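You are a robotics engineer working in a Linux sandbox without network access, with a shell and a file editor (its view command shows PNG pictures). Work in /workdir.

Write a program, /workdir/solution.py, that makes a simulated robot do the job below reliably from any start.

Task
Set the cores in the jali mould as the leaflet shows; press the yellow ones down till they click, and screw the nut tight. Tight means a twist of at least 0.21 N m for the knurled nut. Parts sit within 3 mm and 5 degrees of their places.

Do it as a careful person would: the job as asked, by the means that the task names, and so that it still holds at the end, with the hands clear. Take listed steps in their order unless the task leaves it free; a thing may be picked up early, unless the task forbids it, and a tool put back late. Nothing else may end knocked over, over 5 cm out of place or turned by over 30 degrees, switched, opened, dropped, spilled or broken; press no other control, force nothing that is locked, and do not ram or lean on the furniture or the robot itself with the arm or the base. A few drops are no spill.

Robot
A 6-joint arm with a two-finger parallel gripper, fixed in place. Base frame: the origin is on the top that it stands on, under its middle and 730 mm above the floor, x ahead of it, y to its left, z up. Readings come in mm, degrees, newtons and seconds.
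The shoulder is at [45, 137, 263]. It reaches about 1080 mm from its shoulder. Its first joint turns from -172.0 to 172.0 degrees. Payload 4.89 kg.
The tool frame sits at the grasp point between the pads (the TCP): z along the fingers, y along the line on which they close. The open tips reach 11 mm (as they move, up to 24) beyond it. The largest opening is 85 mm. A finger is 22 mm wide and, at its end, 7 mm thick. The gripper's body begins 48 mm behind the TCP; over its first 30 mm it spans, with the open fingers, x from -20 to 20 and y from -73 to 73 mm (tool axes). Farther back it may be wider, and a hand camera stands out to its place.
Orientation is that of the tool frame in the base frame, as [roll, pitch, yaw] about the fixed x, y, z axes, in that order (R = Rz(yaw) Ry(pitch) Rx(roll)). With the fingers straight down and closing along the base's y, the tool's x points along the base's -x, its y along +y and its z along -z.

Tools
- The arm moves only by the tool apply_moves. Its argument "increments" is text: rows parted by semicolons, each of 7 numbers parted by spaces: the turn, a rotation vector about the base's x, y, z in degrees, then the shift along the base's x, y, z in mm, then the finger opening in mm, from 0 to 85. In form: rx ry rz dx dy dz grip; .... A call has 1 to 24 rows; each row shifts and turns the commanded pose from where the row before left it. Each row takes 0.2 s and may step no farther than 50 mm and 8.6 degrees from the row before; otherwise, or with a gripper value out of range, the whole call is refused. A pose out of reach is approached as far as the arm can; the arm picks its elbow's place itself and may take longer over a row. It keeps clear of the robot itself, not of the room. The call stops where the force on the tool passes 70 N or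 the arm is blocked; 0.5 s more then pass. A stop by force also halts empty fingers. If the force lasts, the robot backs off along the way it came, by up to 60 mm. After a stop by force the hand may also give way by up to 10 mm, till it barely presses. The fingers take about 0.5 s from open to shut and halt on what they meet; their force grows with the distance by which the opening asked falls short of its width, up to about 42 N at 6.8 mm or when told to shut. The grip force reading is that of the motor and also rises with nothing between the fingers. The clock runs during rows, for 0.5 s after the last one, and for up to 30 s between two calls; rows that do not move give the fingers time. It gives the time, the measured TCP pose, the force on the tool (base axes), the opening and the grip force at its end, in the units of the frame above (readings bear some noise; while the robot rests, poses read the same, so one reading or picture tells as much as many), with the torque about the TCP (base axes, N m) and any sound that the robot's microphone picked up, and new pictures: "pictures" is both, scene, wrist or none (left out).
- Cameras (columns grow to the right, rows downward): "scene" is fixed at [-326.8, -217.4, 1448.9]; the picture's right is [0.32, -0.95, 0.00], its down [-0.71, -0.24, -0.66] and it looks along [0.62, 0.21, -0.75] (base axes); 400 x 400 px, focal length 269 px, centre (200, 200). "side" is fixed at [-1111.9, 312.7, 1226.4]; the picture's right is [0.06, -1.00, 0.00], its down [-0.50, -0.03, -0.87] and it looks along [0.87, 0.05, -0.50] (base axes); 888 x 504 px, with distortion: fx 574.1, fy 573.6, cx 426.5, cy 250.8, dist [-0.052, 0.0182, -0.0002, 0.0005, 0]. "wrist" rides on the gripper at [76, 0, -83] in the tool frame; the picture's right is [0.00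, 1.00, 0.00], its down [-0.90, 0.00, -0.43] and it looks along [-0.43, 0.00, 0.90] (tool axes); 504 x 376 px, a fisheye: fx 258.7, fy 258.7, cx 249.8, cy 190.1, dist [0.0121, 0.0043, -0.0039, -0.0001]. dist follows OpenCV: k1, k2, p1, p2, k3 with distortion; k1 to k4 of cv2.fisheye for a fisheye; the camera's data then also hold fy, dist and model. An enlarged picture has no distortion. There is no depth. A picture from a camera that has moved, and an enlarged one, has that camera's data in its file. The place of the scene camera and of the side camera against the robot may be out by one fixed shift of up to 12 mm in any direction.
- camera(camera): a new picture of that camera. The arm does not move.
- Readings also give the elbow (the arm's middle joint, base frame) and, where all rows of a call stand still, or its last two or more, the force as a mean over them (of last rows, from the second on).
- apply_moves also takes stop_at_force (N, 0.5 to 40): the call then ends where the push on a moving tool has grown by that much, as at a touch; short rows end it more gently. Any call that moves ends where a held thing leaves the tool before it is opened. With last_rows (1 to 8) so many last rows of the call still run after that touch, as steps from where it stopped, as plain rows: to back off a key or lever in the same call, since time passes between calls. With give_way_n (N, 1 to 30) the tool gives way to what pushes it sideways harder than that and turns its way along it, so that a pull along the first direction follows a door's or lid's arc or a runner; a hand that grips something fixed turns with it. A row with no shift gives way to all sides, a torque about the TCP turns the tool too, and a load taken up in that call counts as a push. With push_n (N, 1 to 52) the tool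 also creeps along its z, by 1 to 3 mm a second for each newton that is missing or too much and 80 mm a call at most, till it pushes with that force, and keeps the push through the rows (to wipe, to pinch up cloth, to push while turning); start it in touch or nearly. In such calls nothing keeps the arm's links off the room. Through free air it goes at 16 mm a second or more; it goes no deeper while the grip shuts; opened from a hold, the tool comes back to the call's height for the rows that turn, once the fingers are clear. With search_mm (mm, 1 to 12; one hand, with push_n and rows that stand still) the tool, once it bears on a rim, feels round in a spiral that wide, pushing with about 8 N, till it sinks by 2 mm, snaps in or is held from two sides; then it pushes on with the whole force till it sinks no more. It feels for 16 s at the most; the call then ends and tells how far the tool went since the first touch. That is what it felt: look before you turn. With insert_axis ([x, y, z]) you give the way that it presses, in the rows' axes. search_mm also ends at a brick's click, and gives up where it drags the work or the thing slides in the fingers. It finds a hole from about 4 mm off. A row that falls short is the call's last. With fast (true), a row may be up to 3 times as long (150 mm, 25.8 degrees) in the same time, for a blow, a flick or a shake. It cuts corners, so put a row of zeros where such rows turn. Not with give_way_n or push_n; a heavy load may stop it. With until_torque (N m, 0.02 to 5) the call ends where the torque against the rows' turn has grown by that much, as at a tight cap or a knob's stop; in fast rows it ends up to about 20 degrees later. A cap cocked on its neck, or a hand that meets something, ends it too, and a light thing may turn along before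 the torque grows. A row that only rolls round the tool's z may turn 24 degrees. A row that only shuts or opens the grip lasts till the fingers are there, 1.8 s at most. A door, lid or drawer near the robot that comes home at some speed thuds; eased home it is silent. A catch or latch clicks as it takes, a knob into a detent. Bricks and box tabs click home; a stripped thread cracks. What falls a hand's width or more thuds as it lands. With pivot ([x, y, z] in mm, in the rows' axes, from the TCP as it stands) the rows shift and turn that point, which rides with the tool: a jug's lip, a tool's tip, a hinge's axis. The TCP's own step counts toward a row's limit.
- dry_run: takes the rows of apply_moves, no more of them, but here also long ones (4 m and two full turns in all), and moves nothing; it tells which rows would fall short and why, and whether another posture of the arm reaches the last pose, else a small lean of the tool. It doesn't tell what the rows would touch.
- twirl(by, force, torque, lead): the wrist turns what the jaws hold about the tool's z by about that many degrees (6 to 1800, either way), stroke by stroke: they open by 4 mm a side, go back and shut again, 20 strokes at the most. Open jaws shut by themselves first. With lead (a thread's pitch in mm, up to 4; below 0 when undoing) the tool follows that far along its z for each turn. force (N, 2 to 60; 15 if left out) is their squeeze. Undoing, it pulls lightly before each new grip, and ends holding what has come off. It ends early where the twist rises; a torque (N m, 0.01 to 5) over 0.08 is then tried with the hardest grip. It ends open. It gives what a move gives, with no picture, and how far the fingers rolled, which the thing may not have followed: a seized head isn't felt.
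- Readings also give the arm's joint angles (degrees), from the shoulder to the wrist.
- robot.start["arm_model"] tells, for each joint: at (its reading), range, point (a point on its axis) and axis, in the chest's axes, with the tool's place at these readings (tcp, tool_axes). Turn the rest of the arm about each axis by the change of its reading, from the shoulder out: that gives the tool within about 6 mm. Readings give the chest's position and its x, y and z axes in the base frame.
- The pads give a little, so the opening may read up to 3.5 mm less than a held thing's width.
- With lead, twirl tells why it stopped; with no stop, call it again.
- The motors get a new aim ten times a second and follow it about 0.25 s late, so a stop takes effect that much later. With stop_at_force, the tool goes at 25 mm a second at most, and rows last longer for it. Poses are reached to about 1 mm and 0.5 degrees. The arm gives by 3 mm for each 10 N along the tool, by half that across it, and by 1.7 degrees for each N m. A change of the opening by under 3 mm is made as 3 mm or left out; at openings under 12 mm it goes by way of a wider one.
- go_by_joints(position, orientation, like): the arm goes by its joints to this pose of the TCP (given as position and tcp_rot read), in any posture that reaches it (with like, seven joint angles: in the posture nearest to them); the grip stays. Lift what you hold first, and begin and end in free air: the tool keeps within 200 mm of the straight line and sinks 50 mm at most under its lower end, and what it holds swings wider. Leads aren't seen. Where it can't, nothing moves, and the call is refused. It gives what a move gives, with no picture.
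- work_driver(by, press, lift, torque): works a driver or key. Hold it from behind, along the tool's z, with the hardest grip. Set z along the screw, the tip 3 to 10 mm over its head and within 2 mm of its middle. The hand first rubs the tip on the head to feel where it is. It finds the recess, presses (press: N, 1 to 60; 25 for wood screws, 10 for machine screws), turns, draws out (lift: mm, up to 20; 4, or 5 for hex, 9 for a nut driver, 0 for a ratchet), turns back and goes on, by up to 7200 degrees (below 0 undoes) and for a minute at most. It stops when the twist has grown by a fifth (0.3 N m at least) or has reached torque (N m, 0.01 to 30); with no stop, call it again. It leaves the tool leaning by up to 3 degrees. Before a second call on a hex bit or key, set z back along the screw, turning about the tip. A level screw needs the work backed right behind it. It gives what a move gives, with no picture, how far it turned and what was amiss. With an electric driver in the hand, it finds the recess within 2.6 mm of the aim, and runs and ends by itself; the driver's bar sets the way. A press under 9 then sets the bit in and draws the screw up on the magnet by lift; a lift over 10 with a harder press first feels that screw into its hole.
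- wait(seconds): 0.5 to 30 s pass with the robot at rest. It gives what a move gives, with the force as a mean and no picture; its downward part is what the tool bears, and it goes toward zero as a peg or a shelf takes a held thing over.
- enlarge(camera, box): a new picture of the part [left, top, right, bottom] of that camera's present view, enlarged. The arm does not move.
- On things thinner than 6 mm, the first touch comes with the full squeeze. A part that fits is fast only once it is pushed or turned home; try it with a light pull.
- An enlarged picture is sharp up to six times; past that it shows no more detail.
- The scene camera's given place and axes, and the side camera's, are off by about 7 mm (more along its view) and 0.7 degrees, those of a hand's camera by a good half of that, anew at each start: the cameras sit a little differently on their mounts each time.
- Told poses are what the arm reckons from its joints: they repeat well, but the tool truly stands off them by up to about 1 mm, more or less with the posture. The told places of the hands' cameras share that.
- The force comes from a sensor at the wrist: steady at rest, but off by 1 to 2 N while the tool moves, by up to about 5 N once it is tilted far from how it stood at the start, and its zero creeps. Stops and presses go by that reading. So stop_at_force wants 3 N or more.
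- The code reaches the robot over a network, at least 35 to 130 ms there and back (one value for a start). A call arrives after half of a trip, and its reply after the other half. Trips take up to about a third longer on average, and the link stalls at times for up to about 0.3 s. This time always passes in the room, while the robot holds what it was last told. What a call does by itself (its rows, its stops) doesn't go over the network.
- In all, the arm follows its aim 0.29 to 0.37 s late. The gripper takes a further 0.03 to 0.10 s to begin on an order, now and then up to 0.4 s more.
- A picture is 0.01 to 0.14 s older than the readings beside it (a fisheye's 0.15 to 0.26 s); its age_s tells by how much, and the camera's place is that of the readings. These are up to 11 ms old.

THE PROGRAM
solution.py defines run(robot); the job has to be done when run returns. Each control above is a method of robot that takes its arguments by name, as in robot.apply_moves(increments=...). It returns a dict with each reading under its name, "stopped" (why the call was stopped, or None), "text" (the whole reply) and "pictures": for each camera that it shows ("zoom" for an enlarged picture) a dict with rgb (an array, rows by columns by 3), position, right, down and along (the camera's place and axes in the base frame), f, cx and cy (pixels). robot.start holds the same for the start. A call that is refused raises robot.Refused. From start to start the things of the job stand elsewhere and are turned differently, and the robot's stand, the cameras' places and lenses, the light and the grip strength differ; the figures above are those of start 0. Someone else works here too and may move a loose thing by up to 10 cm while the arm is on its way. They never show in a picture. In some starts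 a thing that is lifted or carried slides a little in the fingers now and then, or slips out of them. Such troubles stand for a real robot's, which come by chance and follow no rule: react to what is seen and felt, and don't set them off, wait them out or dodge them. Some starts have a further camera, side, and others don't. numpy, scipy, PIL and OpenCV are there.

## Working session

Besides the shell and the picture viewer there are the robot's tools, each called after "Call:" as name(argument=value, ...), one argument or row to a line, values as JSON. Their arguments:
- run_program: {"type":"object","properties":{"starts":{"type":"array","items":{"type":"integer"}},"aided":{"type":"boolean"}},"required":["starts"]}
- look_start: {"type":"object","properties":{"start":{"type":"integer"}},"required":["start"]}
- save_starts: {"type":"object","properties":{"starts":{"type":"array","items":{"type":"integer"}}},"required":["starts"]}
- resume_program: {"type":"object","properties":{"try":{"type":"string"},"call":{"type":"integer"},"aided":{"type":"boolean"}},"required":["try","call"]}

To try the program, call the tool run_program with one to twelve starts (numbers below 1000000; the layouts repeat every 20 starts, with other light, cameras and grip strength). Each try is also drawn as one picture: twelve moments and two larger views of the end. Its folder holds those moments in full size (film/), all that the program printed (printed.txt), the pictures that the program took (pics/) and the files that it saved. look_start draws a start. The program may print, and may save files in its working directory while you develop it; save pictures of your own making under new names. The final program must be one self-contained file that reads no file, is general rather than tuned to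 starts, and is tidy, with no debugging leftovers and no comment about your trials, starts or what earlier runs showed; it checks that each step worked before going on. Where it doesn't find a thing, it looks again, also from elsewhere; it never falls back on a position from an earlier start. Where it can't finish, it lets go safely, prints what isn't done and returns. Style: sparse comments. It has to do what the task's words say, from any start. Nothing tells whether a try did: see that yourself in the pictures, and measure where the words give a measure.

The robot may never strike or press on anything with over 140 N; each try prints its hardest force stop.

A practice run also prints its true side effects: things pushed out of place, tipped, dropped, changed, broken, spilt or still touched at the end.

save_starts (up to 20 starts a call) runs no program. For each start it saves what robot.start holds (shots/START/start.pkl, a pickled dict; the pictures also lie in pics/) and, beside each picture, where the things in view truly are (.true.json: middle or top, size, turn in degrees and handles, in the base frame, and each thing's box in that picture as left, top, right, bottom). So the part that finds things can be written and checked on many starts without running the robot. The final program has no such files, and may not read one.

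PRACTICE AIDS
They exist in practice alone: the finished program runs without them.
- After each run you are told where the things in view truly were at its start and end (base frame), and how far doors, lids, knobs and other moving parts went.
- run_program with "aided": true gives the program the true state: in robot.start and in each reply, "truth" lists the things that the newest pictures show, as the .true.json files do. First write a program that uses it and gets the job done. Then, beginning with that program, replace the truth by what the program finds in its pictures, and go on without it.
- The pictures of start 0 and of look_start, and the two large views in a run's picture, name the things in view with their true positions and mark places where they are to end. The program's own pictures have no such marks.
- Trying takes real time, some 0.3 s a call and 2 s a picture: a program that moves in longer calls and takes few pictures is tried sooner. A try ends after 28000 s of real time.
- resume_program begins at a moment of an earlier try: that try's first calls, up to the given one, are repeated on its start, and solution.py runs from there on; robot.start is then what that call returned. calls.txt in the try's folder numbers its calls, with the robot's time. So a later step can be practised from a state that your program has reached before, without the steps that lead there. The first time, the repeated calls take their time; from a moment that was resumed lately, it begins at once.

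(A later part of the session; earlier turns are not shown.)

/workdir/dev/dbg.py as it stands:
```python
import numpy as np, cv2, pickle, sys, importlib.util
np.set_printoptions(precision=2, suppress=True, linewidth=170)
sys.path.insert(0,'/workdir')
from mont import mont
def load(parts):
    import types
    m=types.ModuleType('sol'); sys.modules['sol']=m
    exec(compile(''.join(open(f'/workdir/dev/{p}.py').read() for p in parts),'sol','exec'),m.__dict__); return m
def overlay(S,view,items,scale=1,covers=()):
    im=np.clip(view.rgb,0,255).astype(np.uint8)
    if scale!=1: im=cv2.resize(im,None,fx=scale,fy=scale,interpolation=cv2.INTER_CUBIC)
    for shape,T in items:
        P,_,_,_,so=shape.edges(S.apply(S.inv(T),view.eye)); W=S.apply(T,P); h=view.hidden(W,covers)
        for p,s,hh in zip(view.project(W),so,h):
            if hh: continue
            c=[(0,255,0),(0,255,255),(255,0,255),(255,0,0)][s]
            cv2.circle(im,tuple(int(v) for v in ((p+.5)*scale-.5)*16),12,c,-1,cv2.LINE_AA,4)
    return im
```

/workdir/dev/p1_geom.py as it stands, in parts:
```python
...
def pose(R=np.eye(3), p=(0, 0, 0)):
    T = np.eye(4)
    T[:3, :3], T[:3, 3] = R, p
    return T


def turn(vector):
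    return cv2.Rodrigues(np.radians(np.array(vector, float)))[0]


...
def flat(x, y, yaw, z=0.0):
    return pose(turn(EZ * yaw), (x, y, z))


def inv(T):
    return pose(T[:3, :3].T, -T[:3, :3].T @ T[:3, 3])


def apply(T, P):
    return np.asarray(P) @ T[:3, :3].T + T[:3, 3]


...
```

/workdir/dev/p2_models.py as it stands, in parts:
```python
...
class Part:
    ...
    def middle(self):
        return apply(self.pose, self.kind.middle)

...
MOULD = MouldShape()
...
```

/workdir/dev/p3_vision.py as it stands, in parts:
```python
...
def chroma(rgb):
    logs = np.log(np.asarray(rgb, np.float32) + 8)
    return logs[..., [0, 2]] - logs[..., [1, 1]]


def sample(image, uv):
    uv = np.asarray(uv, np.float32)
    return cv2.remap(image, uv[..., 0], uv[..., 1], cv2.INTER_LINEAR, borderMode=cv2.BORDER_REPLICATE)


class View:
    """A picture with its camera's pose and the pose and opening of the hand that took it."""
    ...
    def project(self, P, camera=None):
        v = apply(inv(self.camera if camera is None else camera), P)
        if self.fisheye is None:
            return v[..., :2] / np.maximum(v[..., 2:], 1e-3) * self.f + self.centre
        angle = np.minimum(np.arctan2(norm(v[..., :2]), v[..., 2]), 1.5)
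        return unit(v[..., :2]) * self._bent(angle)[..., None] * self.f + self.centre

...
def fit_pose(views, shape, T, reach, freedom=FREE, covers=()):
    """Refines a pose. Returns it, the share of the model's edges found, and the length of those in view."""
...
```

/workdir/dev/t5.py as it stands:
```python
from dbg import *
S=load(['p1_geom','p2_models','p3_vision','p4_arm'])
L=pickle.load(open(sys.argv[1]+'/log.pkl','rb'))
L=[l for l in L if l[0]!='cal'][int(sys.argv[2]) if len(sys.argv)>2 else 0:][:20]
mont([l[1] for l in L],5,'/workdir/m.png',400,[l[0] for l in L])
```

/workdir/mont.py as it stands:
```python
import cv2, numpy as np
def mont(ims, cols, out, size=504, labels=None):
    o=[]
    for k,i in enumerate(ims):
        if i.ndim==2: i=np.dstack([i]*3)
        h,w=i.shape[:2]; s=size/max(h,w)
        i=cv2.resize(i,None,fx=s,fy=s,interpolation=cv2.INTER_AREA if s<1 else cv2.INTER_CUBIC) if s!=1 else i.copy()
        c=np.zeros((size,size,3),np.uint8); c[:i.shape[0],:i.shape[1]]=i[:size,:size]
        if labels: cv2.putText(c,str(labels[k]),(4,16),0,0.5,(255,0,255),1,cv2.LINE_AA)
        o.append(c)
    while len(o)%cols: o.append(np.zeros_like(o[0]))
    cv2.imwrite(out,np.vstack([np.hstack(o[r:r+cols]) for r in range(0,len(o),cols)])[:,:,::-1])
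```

```bash
cd /workdir && cut -c1-330 runs/011_start1/printed.txt | head -130; cd dev; python3 t5.py ../runs/011_start1
```

```text
twirl 271.0 [ 550.2 -339.4   85.9] err [0. 0. 0.] F [0.41 0.65 0.09] T [-0.07, 0.07, 0.02] w 42.8 0.0 None
twirl TEXT t: 271.0 | position: [550.2, -339.4, 85.9] | tcp_rot: [179.9, -1.8, 129.5] | wrist_force: [0.5, 0.6, 0.1] | mean force: [0.41, 0.65, 0.09] | torque: [-0.07, 0.07, 0.02] | grip_width: 42.8 | finger_force: 0.0 | fingers rolled: 200.0 | strokes: 3
[ 549.96 -339.06    0.45] [-0.03  0.03  0.06] [ 77.53   0.9  -80.67]
[np.float64(0.9860315158964237), np.float64(0.10579844607285435), np.float64(0.3497687271108101), np.float64(0.1289194573982565)]
heading 64.90769951563317
yellow down 311.7 [ 775.  -221.4   27.2] err [-0.3  1.1  0.3] F [ 2.76 -0.71  1.01] T [-0.02, 0.29, 0.28] w 39.6 0.0 None
yellow shut 313.1 [ 774.9 -221.4   27.2] err [-0.4  1.1  0.3] F [ 2.68 -0.75  1.05] T [-0.06, 0.28, 0.24] w 24.0 36.3 None
yellow shut held [-0.86  0.93 -0.23] [-2.79 -0.53  2.79] 0.98 103
yellow lifted 315.5 [ 774.8 -221.7  117.4] err [-0.5  0.8  0.5] F [ 2.33 -0.68  0.94] T [0.0, 0.26, 0.22] w 24.0 35.8 None
yellow lifted held [-0.02  0.06  0.05] [-0.45  0.01  0.34] 0.94 103
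stand held [0.08 0.01 0.09] [-0.62  0.16  0.61] 0.95 102
stood 328.6 [ 683.6 -163.8   34.9] err [-0.2  0.5  0. ] F [ 3.8 -1.8  1.6] T [0.05, 0.33, 0.35] w 24.0 35.6 stopped in row 7: the force on the tool changed by as much as was asked; the commanded pose now lies on the row's line, as far along as the tool got
   part [0.65 0.21 0.41]
stood open 330.1 [ 683.6 -163.8   34.9] err [-0.2  0.5  0. ] F [ 3.76 -1.65  1.22] T [0.05, 0.34, 0.36] w 38.0 0.0 None
stood after [0.83 0.18 0.11] [ 0.06 -0.05  3.52] 0.9593330251520851 130.76701643271798
yellow up fit [ 679.73 -149.21   -0.  ] [  0.     0.   101.79] 0.9676680735156324 134.2491259257254
yellow2 down 341.2 [ 679.9 -148.6   66.4] err [ 0.2  0.6 -0.1] F [0.37 0.3  0.24] T [-0.04, 0.01, 0.01] w 30.0 0.2 None
yellow2 shut 342.6 [ 679.9 -148.6   66.5] err [0.2 0.6 0. ] F [0.13 0.33 0.55] T [-0.04, 0.0, 0.0] w 14.0 36.4 None
yellow2 shut held [-0.27  0.54  0.74] [ 0.26  0.44 -0.21] 0.9 81
yellow2 lifted 345.1 [ 679.6 -148.6  156.8] err [-0.1  0.6  0.3] F [ 0.1   0.65 -0.26] T [-0.07, 0.01, -0.02] w 14.0 35.7 None
yellow2 lifted held [-0.04  0.   -0.01] [-0.01 -0.07  0.25] 0.93 81
yellow hover 349.9 [ 603.  -338.8   96.4] err [-0.3  0.4 -0.2] F [ 0.19  0.52 -0.13] T [-0.07, 0.01, 0.02] w 14.0 35.9 None
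yellow hover held [ 0.27  0.07 -0.74] [-0.09 -0.31  0.69] 0.94 81
  mould [-0.09  0.19  0.  ] [-0.03  0.03  0.06] 0.9155655959085737 1526.3807157471088
yellow aligned 351.8 [ 604.2 -339.    94.3] err [0.2 0.1 0.4] F [0.2  0.49 0.14] T [-0.07, 0.0, 0.03] w 14.0 35.6 None
yellow touch 355.2 [ 604.1 -338.6   71.8] err [0.1 0.5 0. ] F [0.2 0.3 1.5] T [-0.09, -0.01, 0.01] w 14.0 35.8 stopped in row 14: the force on the tool changed by as much as was asked; the commanded pose now lies on the row's line, as far along as the tool got
yellow TEXT t: 355.2 | position: [604.1, -338.6, 71.8] | tcp_rot: [179.8, -0.1, -179.1] | wrist_force: [0.2, 0.3, 1.5] | torque: [-0.09, -0.01, 0.01] | grip_width: 14.0 | finger_force: 35.8 | stopped in row 14: the force on the tool changed by as much as was asked; the commanded pose now lies on the row's line, as far along as t
yellow rest 356.7 [ 604.1 -338.6   71.8] err [0.1 0.5 0. ] F [0.13 0.35 1.18] T [0.0, -0.01, 0.01] w 14.0 35.9 None
   part [ 0.37 -0.4   0.89]
press 358.2 [ 604.2 -338.7   71.7] err [0.2 0.4 1.1] F [-0.16  0.64  2.83] T [-0.04, -0.02, 0.0] w 14.0 35.8 None
     [ 0.24 -0.45  0.79] {"joints allow a turn about the tool's z of"}
press 359.6 [ 604.2 -338.8   71.7] err [0.2 0.3 2.3] F [-0.84  1.05  5.25] T [0.0, 0.01, 0.01] w 14.0 35.9 None
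     [ 0.15 -0.41  0.79] {"joints allow a turn about the tool's z of"}
press 361.1 [ 604.2 -339.    71.6] err [0.2 0.1 3.4] F [-1.45  1.46  7.64] T [-0.06, 0.05, 0.01] w 14.0 35.6 None
     [-0.04 -0.34  0.69] {"joints allow a turn about the tool's z of"}
press 362.5 [ 604.2 -339.1   71.5] err [ 0.2 -0.   4.5] F [-2.34  2.19 11.88] T [0.02, 0.1, 0.01] w 14.0 35.4 None
     [-0.09 -0.19  0.59] {"joints allow a turn about the tool's z of"}
press 363.9 [ 604.3 -339.    71.5] err [0.3 0.1 5.7] F [-3.17  1.36 14.29] T [-0.01, 0.16, 0.01] w 14.0 35.5 None
     [-0.1  -0.17  0.59] {"joints allow a turn about the tool's z of"}
press 365.4 [ 603.7 -338.7   70.6] err [-0.3  0.4  6. ] F [-3.57  3.18 14.85] T [-0.01, 0.11, -0.01] w 14.0 35.9 None
     [ 0.43  0.01 -0.31] {'heard', "joints allow a turn about the tool's z of"}
press 367.0 [ 603.7 -338.7   70.6] err [-0.3  0.4  7.2] F [-3.9   4.07 17.  ] T [0.04, 0.15, -0.02] w 14.0 35.7 None
     [ 0.43  0.01 -0.31] {"joints allow a turn about the tool's z of"}
press 368.4 [ 603.8 -338.7   70.6] err [-0.2  0.4  8.4] F [-4.52  4.6  19.46] T [0.05, 0.13, -0.01] w 14.0 36.1 None
     [ 0.39 -0.08 -0.31] {"joints allow a turn about the tool's z of"}
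press 369.8 [ 603.8 -338.7   70.6] err [-0.2  0.4  9.6] F [-5.09  5.1  21.83] T [0.06, 0.16, -0.01] w 14.0 36.0 None
     [ 0.39 -0.08 -0.31] {"joints allow a turn about the tool's z of"}
press 371.2 [ 603.8 -338.7   70.6] err [-0.2  0.4 10.8] F [-6.22  6.17 26.31] T [0.05, 0.18, -0.02] w 14.0 35.6 None
     [ 0.39 -0.08 -0.31] {"joints allow a turn about the tool's z of"}
not resynced
eased 373.6 [ 603.8 -338.6   70.6] err [0.   0.1  0.01] F [-1.02 -1.01  3.85] T [-0.1, 0.04, 0.0] w 14.0 36.1 None
yellow open 375.1 [ 603.7 -338.8   69.6] err [-0.1  -0.1  -0.99] F [0.28 0.25 0.66] T [-0.07, 0.1, 0.01] w 27.6 0.2 None
yellow after [ 0.36  1.16 -0.07] [ 0.02 -0.05  1.89] 0.9593351678882448 131.5237816359169
[np.float64(0.6078897161273623), np.float64(0.6078897161273454)]
[ 589.08 -132.53   -0.  ] [-0.   -0.   54.49]
petal core down 385.9 [ 589.3 -132.4   65.5] err [ 0.2   0.1  -0.99] F [0.2  0.12 0.41] T [-0.02, -0.02, 0.01] w 30.4 0.1 None
petal core shut 387.3 [ 589.4 -132.4   65.6] err [ 0.3   0.1  -0.89] F [0.01 0.36 0.88] T [-0.13, -0.03, 0.01] w 14.0 35.7 None
petal core shut held [-0.49  0.2  -0.21] [ 0.1  -0.71 -0.01] 0.77 294
petal core lifted 389.7 [ 589.2 -132.   155.8] err [ 0.1   0.5  -0.69] F [-0.28  0.87 -1.08] T [-0.1, 0.01, -0.01] w 14.0 35.9 None
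petal core lifted held [-0.02 -0.25 -0.02] [ 0.35 -0.09  0.  ] 0.75 294
petal core hover 394.1 [ 613.5 -275.4   93.6] err [-0.3   0.4  -1.19] F [ 0.44  0.41 -0.95] T [-0.04, 0.02, 0.02] w 14.0 35.7 None
petal core hover held [ 0.26 -0.24 -0.66] [ 0.39 -0.11 -0.26] 0.8 294
  mould [0.21 0.06 0.  ] [-0.03  0.03  0.1 ] 0.8581857439071525 1320.212894631792
petal core aligned 395.9 [ 614.4 -275.8   91. ] err [ 0.4   0.5  -1.09] F [ 0.33  0.31 -0.86] T [-0.05, 0.04, 0.02] w 14.0 35.7 None
petal core touch 399.3 [ 614.3 -276.2   70.1] err [0.3 0.1 0. ] F [0.9 0.3 0.9] T [-0.04, 0.09, 0.02] w 14.0 36.0 stopped in row 14: the force on the tool changed by as much as was asked; the commanded pose now lies on the row's line, as far along as the tool got
petal core TEXT t: 399.3 | position: [614.3, -276.2, 70.1] | tcp_rot: [179.5, -1.3, 134.6] | wrist_force: [0.9, 0.3, 0.9] | torque: [-0.04, 0.09, 0.02] | grip_width: 14.0 | finger_force: 36.0 | stopped in row 14: the force on the tool changed by as much as was asked; the commanded pose now lies on the row's line, as far along as
petal core rest 400.8 [ 614.3 -276.2   70.1] err [0.3 0.1 0. ] F [0.93 0.27 0.61] T [-0.02, 0.11, 0.02] w 14.0 35.7 None
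   part [0.27 0.13 1.03]
petal core open 402.2 [ 614.3 -276.2   70. ] err [ 0.3  0.1 -0.1] F [0.71 0.19 0.55] T [-0.03, 0.08, 0.02] w 28.0 0.0 None
petal core after [ 0.23 -0.41 -2.49] [-0.12  0.08 -0.31] 0.8182701798675728 383.12277833582533
[np.float64(0.834108358131664), np.float64(0.18636050142911714)]
[ 353.63 -156.52   -0.  ] [ 0.   -0.   99.71]
fan core down 413.0 [ 353.1 -156.4   66.4] err [-0.5  0.1 -0.1] F [0.27 0.54 0.65] T [-0.15, 0.05, 0.02] w 30.8 0.2 None
fan core shut 414.4 [ 353.1 -156.3   66.7] err [-0.5  0.2  0.2] F [-0.08  0.86  1.54] T [-0.12, -0.03, -0.01] w 14.0 35.9 None
fan core shut held [ 0.08 -0.54 -0.02] [ 0.28 -0.12  0.16] 0.8 189
fan core lifted 416.8 [ 353.1 -156.4  156.2] err [-0.5  0.1 -0.3] F [-0.03  0.65 -0.38] T [-0.04, 0.02, 0.0] w 14.0 35.8 None
fan core lifted held [ 0.4   0.29 -0.49] [-0.41  1.31 -0.3 ] 0.9 179
fan core hover 423.1 [ 548.9 -244.    95.3] err [ 0.2  0.1 -0.3] F [ 0.24  0.65 -0.34] T [-0.14, 0.03, 0.02] w 14.0 36.0 None
fan core hover held [ 0.1  -0.07 -0.01] [ 0.07 -0.1   0.41] 0.84 182
  mould [0.27 0.09 0.  ] [-0.03  0.03  0.1 ] 0.7910555374213318 1319.2135245867933
fan core aligned 424.9 [ 549.  -243.8   93.2] err [ 0.1  0.3 -0.4] F [ 0.17  0.81 -0.04] T [-0.11, 0.02, 0.01] w 14.0 35.7 None
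fan core touch 428.4 [ 549.4 -243.7   70.6] err [0.5 0.4 0. ] F [0.6 0.6 1.1] T [-0.09, -0.01, 0.01] w 14.0 36.2 stopped in row 14: the force on the tool changed by as much as was asked; the commanded pose now lies on the row's line, as far along as the tool got
fan core TEXT t: 428.4 | position: [549.4, -243.7, 70.6] | tcp_rot: [179.8, 0.9, -179.0] | wrist_force: [0.6, 0.6, 1.1] | torque: [-0.09, -0.01, 0.01] | grip_width: 14.0 | finger_force: 36.2 | stopped in row 14: the force on the tool changed by as much as was asked; the commanded pose now lies on the row's line, as far along as 
fan core rest 429.9 [ 549.3 -243.7   70.6] err [0.4 0.4 0. ] F [0.3  0.58 0.55] T [-0.09, 0.0, 0.02] w 14.0 35.3 None
   part [-0.33 -0.53  0.03]
fan core open 431.3 [ 549.3 -243.7   70.5] err [ 0.4  0.4 -0.1] F [-0.02  0.55  0.62] T [-0.08, 0.03, 0.02] w 27.6 0.0 None
fan core after [ 0.31 -0.5   0.67] [-0.11 -0.04  0.38] 0.8253291896626799 303.8926810504874
[np.float64(0.6336971127768782), np.float64(0.6336971127768695)]
[764.7  -68.98  -0.  ] [ -0.    -0.   -52.86]
petal core down 443.2 [764.9 -68.6  66.7] err [0.2 0.4 0.2] F [0.6  0.37 0.3 ] T [-0.05, 0.07, -0.01] w 30.4 0.1 None
petal core shut 444.6 [765.  -68.6  66.9] err [0.3 0.4 0.4] F [0.96 0.56 0.65] T [-0.09, 0.09, 0.01] w 14.0 35.7 None
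petal core shut held [-1.81  0.49  1.63] [-0.08 -0.77 -0.12] 0.88 237
petal core lifted 447.0 [764.9 -68.8 157.1] err [0.2 0.2 0.6] F [-0.06  0.64 -0.88] T [-0.1, 0.0, -0.01] w 14.0 35.6 None
petal core lifted held [-0.21  0.01  0.03] [ 0.07 -0.26 -0.07] 0.9 237
petal core hover 453.1 [ 485.6 -274.9   98.4] err [-0.  -0.1  0.4] F [ 0.47  0.21 -0.85] T [-0.05, 0.0, 0.03] w 14.0 35.9 None
petal core hover held [ 0.72 -0.04 -1.14] [0.07 0.19 0.02] 0.89 235
  mould [0.15 0.45 0.  ] [-0.03  0.03  0.21] 0.6158674032289027 706.7186996159539
petal core aligned 454.8 [ 485.6 -275.1   95. ] err [-0.4  0.1  0.1] F [ 0.1   0.19 -0.8 ] T [-0.01, -0.02, 0.02] w 14.0 35.4 None
petal core touch 458.5 [ 486.  -275.4   70.9] err [-0.  -0.2  0. ] F [-0.2  0.5  0.8] T [-0.06, -0.02, 0.02] w 14.0 35.3 stopped in row 14: the force on the tool changed by as much as was asked; the commanded pose now lies on the row's line, as far along as the tool got
petal core TEXT t: 458.5 | position: [486.0, -275.4, 70.9] | tcp_rot: [-179.7, -1.3, 135.3] | wrist_force: [-0.2, 0.5, 0.8] | torque: [-0.06, -0.02, 0.02] | grip_width: 14.0 | finger_force: 35.3 | stopped in row 14: the force on the tool changed by as much as was asked; the commanded pose now lies on the row's line, as far along
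petal core rest 459.9 [ 486.  -275.4   70.9] err [-0.  -0.2  0. ] F [-0.02  0.38  0.44] T [-0.03, 0.03, 0.03] w 14.0 36.0 None
   part [-0.12 -0.15 -0.98]
petal core open 461.3 [ 486.  -275.3   70.8] err [-0.  -0.1 -0.1] F [0.2  0.26 0.47] T [-0.07, 0.02, 0.02] w 28.0 0.0 None
petal core after [ 1.25 -0.32 -2.19] [-0.21 -1.5   0.14] 0.8300742260828292 328.81627066974903
[np.float64(0.8397033872552692), np.float64(0.20687803151886477)]
[ 326.42 -507.73   -0.  ] [-0.   -0.   75.91]
fan core down 472.5 [ 326.7 -507.7   66.8] err [0.3 0.  0.3] F [0.3 0.2 0.7] T [-0.01, 0.03, 0.03] w 30.8 0.2 None
fan core shut 473.9 [ 326.7 -507.7   66.9] err [0.3 0.  0.4] F [0.25 0.31 0.98] T [-0.1, 0.04, 0.01] w 14.0 36.1 None
fan core shut held [-0.32  0.08  0.01] [ 0.01  0.   -0.01] 0.91 234
fan core lifted 476.3 [ 326.4 -507.4  156.4] err [-0.   0.3 -0.1] F [-0.1   0.5  -0.32] T [-0.04, -0.04, -0.01] w 14.0 36.1 None
fan core lifted held [ 0.09  0.04 -0.33] [ 0.14 -0.05  0.11] 0.9 235
fan core hover 482.7 [ 645.4 -339.    96.4] err [0.3 0.1 0.4] F [ 0.    0.66 -0.18] T [-0.12, 0.01, 0.02] w 14.0 35.5 None
fan core hover held [ 0.12 -0.03 -0.24] [-0.07 -0.06 -0.03] 0.95 235
  mould [ 0.01 -0.04  0.  ] [-0.03  0.03  0.08] 0.6789012017275492 1412.686088996769
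fan core aligned 484.5 [ 645.3 -338.9   93.7] err [-0.   0.1  0. ] F [0.03 0.63 0.13] T [-0.12, -0.02, 0.03] w 14.0 36.1 None
fan core touch 488.2 [ 645.4 -338.8   70.9] err [0.1 0.2 0. ] F [0.1 0.7 1.3] T [-0.12, 0.0, 0.01] w 14.0 35.5 stopped in row 14: the force on the tool changed by as much as was asked; the commanded pose now lies on the row's line, as far along as the tool got
fan core TEXT t: 488.2 | position: [645.4, -338.8, 70.9] | tcp_rot: [-179.8, -0.4, -179.5] | wrist_force: [0.1, 0.7, 1.3] | torque: [-0.12, 0.0, 0.01] | grip_width: 14.0 | finger_force: 35.5 | stopped in row 14: the force on the tool changed by as much as was asked; the commanded pose now lies on the row's line, as far along as 
fan core rest 489.6 [ 645.4 -338.8   70.9] err [0.1 0.2 0. ] F [-0.07  0.77  0.92] T [-0.11, 0.0, 0.02] w 14.0 36.0 None
   part [0.14 0.06 0.16]
fan core open 491.1 [ 645.4 -338.8   70.8] err [ 0.1  0.2 -0.1] F [-0.06  0.86  0.69] T [-0.11, 0.01, 0.02] w 27.6 0.1 None
fan core after [-0.27  0.64  0.67] [-0.08  0.02  0.2 ] 0.8320072546758086 328.9411470133195
```

View /workdir/m.png

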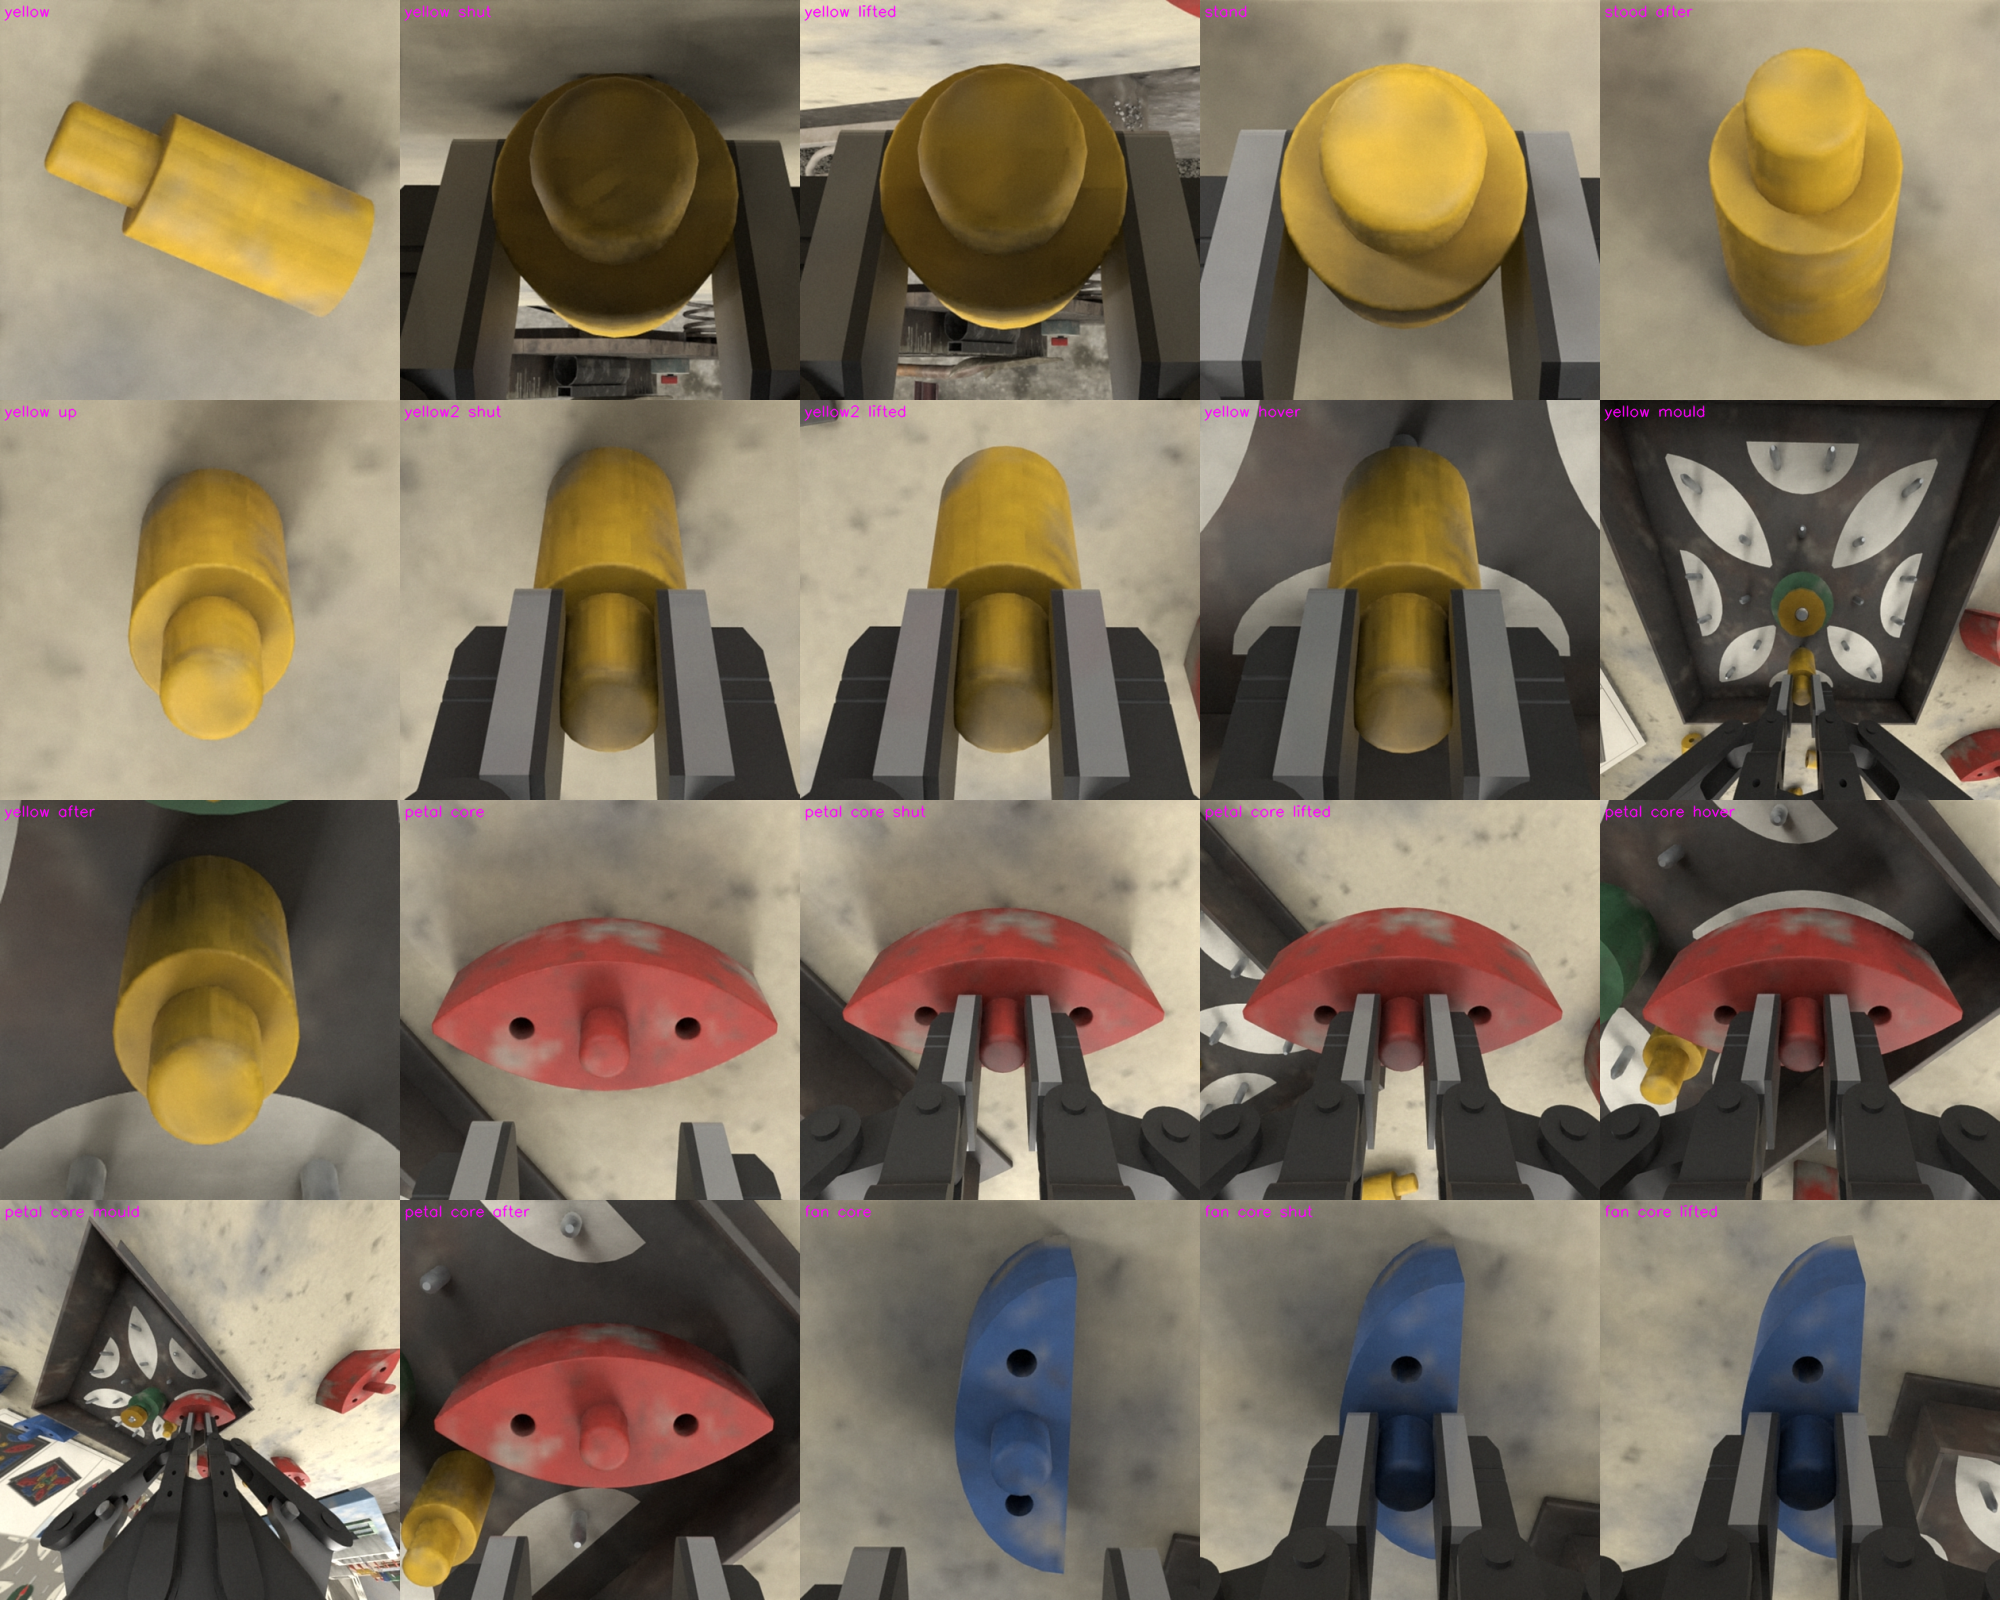

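```bash
cd /workdir && cat >> dev/dbg.py <<'E'
def view_of(S,l,tint=(0.04,-0.15)):
    tag,rgb,f,c,tool,cam,w=l[:7]
    return S.View({'rgb':rgb,'f':f[0],'cx':c[0]+.5,'cy':c[1]+.5},tool,S.inv(tool)@cam,w,np.array(tint))
E
cat > dev/t6.py <<'E'
from dbg import *
S=load(['p1_geom','p2_models','p3_vision','p4_arm'])
L=pickle.load(open('/workdir/runs/011_start1/log.pkl','rb'))
for i,l in enumerate(L): print(i,l[0],end='; ')
pick=[(l,k,T) for l,k,T in [(L[16],S.PETAL,S.flat(589,-132.5,54.5)),(L[21],S.PETAL,L[21][7]),(L[22],S.FAN,S.flat(353.6,-156.5,99.7)),(L[27],S.FAN,L[27][7]),(L[28],S.PETAL,S.flat(764.7,-69,-52.9)),(L[34],S.FAN,S.flat(326.4,-507.7,75.9))]]
ims=[]
for l,k,T in pick:
    v=view_of(S,l); T,q,n=S.fit_pose([v],k,T,3,S.RESTING); print(l[0],q); ims.append(overlay(S,v,[(k,T)],1.5))
mont(ims,3,'/workdir/m.png',756)
E
cd dev; python3 t6.py
```

```text
0 cal; 1 cal; 2 cal; 3 cal; 4 cal; 5 yellow; 6 yellow shut; 7 yellow lifted; 8 stand; 9 stood after; 10 yellow up; 11 yellow2 shut; 12 yellow2 lifted; 13 yellow hover; 14 yellow mould; 15 yellow after; 16 petal core; 17 petal core shut; 18 petal core lifted; 19 petal core hover; 20 petal core mould; 21 petal core after; 22 fan core; 23 fan core shut; 24 fan core lifted; 25 fan core hover; 26 fan core mould; 27 fan core after; 28 petal core; 29 petal core shut; 30 petal core lifted; 31 petal core hover; 32 petal core mould; 33 petal core after; 34 fan core; 35 fan core shut; 36 fan core lifted; 37 fan core hover; 38 fan core mould; 39 fan core after; 40 end; petal core 0.6078742203293751
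petal core after 0.6355747197853814
fan core 0.8341213138214014
fan core after 0.841941259743832
petal core 0.634818553472614
fan core 0.8397299731510791
```

View /workdir/m.png

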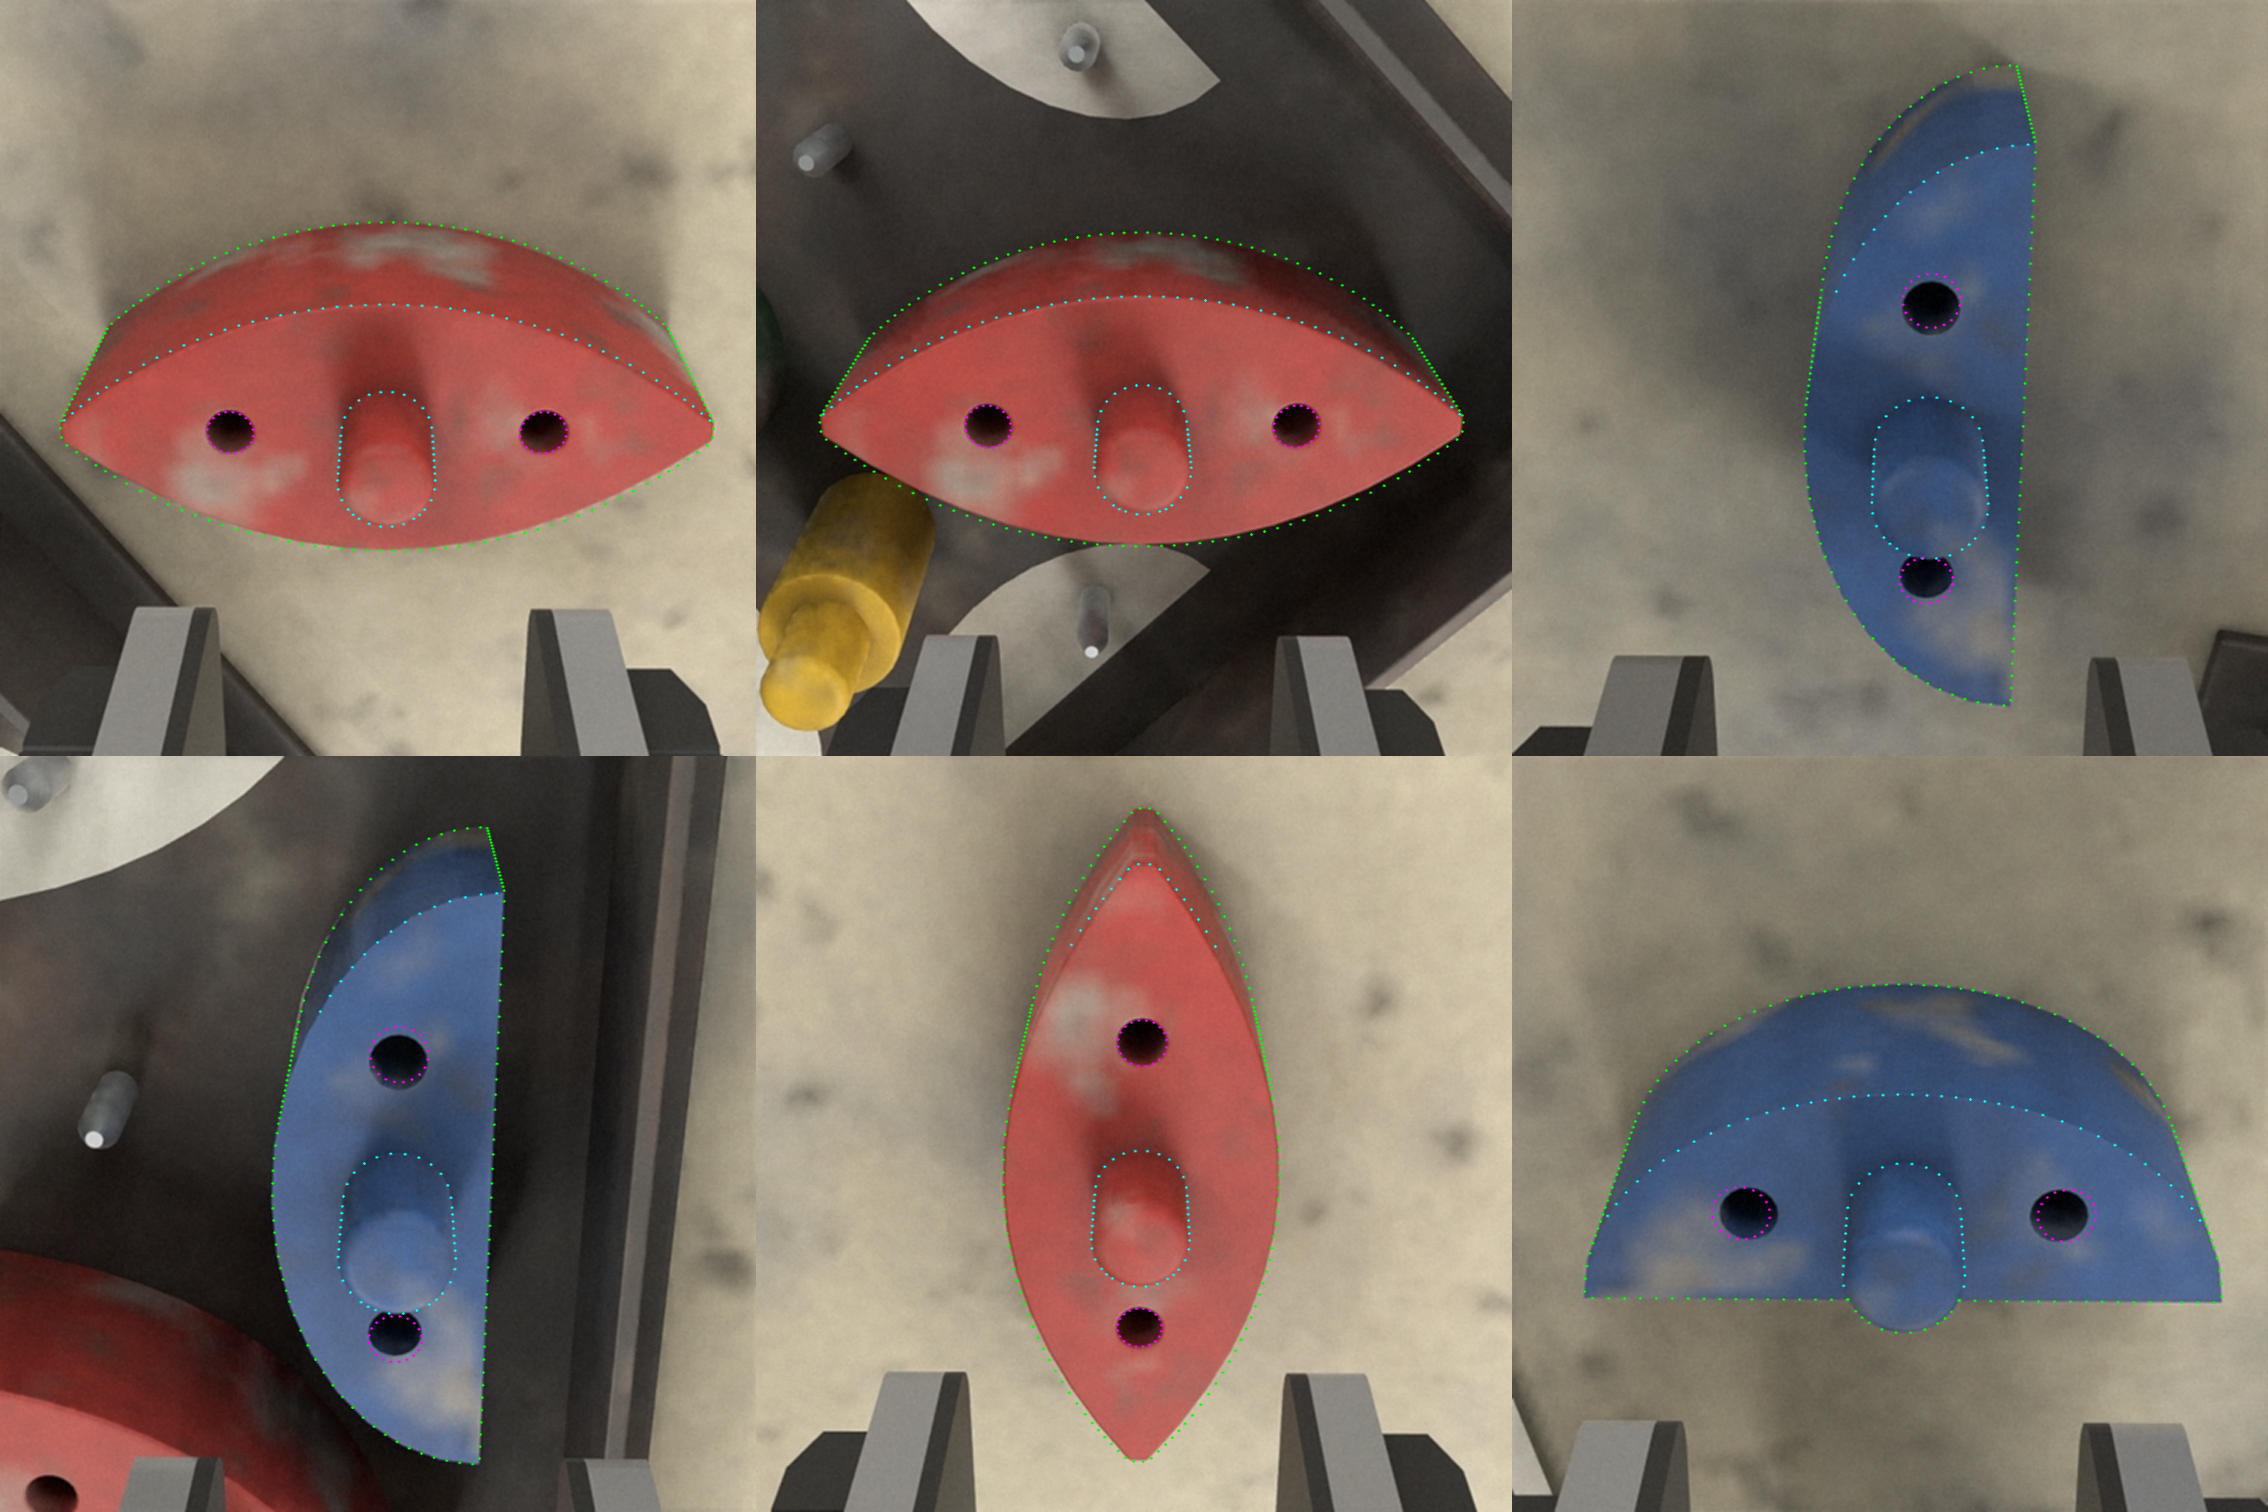

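```bash
cd /workdir && cat > dev/t7.py <<'E'
from dbg import *
S=load(['p1_geom','p2_models','p3_vision','p4_arm'])
L=pickle.load(open('/workdir/runs/011_start1/log.pkl','rb'))
def ortho(v,T,z,xs,ys):
    X,Y=np.meshgrid(xs,ys); P=S.apply(T,np.stack([X,Y,0*X+z],-1)); return S.sample(v.rgb,v.project(P))
ims=[]
for l,T in [(L[16],S.flat(589,-132.5,54.5)),(L[28],S.flat(764.7,-69,-52.9))]:
    v=view_of(S,l); T,q,n=S.fit_pose([v],S.PETAL,T,3,S.RESTING)
    xs=np.arange(-49.5,50,1.5); ys=np.arange(-26,26,0.05); o=ortho(v,T,40,xs,ys); c=S.chroma(o)[...,0]
    g=cv2.GaussianBlur(c,(1,0),0,sigmaY=3); d=np.gradient(g,axis=0)
    lo=ys[d[:520].argmax(0)]; hi=ys[520+d[520:].argmin(0)]
    print(S.apply(S.inv(T),v.eye))
    side=lo if S.apply(S.inv(T),v.eye)[1]>0 else hi
    print(np.c_[xs,lo,hi,np.sqrt(74**2-xs**2)-53,1.5+19.5*(1-(xs/50)**2)][::2])
M=S.pose(S.turn([-0.03,0.03,0.06]),[549.96,-339.06,0.45])
xs=np.arange(-130,130,0.2)
acc=[ortho(view_of(S,L[i]),M,24,xs,xs) for i in range(5)]
a=np.mean(acc,0); b=np.mean([ortho(view_of(S,L[i]),M,4,xs,xs) for i in range(5)],0)
b=np.clip(b,0,255).astype(np.uint8)
for m in S.MOULD.marks:
    for p in m: cv2.circle(b,tuple(int(v) for v in (p[:2]+130)/0.2*16),24,(255,0,0),-1,cv2.LINE_AA,4)
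a=np.clip(a,0,255).astype(np.uint8)
for s in S.MOULD.pins: cv2.circle(a,tuple(int(v) for v in (s.middle[:2]+130)/0.2*16),15*16,(255,0,0),1,cv2.LINE_AA,4)
mont([a[500:,500:],b[500:,500:]],2,'/workdir/m.png',1000)
E
cd dev; python3 t7.py
```

```text
[  0.69  93.89 232.17]
[[-49.5   -1.8    2.3    2.01   1.89]
 [-46.5   -3.95   7.75   4.57   4.13]
 [-43.5   -6.35  13.25   6.86   6.24]
 [-40.5   -8.05  18.1    8.93   8.21]
 [-37.5   -9.75  20.3   10.79  10.03]
 [-34.5  -11.55  22.25  12.47  11.72]
 [-31.5  -13.15  24.15  13.96  13.26]
 [-28.5  -14.6   25.7   15.29  14.66]
 [-25.5  -15.7    3.2   16.47  15.93]
 [-22.5  -16.85   3.3   17.5   17.05]
 [-19.5  -17.7   22.65  18.38  18.03]
 [-16.5  -18.45  18.35  19.14  18.88]
 [-13.5  -19.25  16.4   19.76  19.58]
 [-10.5  -19.75   8.9   20.25  20.14]
 [ -7.5  -20.2   21.3   20.62  20.56]
 [ -4.5  -20.45  25.7   20.86  20.84]
 [ -1.5  -20.65   6.2   20.98  20.98]
 [  1.5  -20.6    6.7   20.98  20.98]
 [  4.5  -20.45  25.35  20.86  20.84]
 [  7.5  -20.2   25.2   20.62  20.56]
 [ 10.5  -19.7   24.7   20.25  20.14]
 [ 13.5  -19.25  23.05  19.76  19.58]
 [ 16.5  -18.4   22.1   19.14  18.88]
 [ 19.5  -17.6   24.7   18.38  18.03]
 [ 22.5   -0.05   3.25  17.5   17.05]
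 [ 25.5  -15.55   3.3   16.47  15.93]
 [ 28.5  -14.35  25.7   15.29  14.66]
 [ 31.5  -12.85  24.2   13.96  13.26]
 [ 34.5  -11.35  22.4   12.47  11.72]
 [ 37.5   -9.6   20.55  10.79  10.03]
 [ 40.5   -7.85  13.9    8.93   8.21]
 [ 43.5   -5.85  11.     6.86   6.24]
 [ 46.5   -3.7    7.45   4.57   4.13]
 [ 49.5   -1.55   2.25   2.01   1.89]]
[-93.8    0.15 233.43]
[[-49.5   -2.35   6.8    2.01   1.89]
 [-46.5   -8.65   8.6    4.57   4.13]
 [-43.5  -10.3    9.95   6.86   6.24]
 [-40.5  -11.9   11.25   8.93   8.21]
 [-37.5  -13.1   12.75  10.79  10.03]
 [-34.5  -14.3   13.95  12.47  11.72]
 [-31.5  -15.15  15.    13.96  13.26]
 [-28.5  -16.1   15.85  15.29  14.66]
 [-25.5   -3.15   3.1   16.47  15.93]
 [-22.5  -17.45  17.25  17.5   17.05]
 [-19.5  -18.15  18.05  18.38  18.03]
 [-16.5  -18.9   18.85  19.14  18.88]
 [-13.5  -19.65  19.5   19.76  19.58]
 [-10.5  -20.1   20.    20.25  20.14]
 [ -7.5  -20.6   20.45  20.62  20.56]
 [ -4.5  -20.75  20.65  20.86  20.84]
 [ -1.5  -20.9   20.8   20.98  20.98]
 [  1.5  -20.9   20.8   20.98  20.98]
 [  4.5  -20.7   20.65  20.86  20.84]
 [  7.5  -20.45  20.4   20.62  20.56]
 [ 10.5  -20.    19.9   20.25  20.14]
 [ 13.5  -19.5   19.4   19.76  19.58]
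 [ 16.5  -18.7   18.6   19.14  18.88]
 [ 19.5  -17.85  17.75  18.38  18.03]
 [ 22.5   -3.2    1.75  17.5   17.05]
 [ 25.5  -15.7   15.65  16.47  15.93]
 [ 28.5  -14.55  14.4   15.29  14.66]
 [ 31.5  -13.    12.9   13.96  13.26]
 [ 34.5  -11.55  11.45  12.47  11.72]
 [ 37.5   -9.8    9.65  10.79  10.03]
 [ 40.5   -7.95   7.85   8.93   8.21]
 [ 43.5   -6.     5.9    6.86   6.24]
 [ 46.5   -3.8    3.7    4.57   4.13]
 [ 49.5   -1.7    1.55   2.01   1.89]]
```

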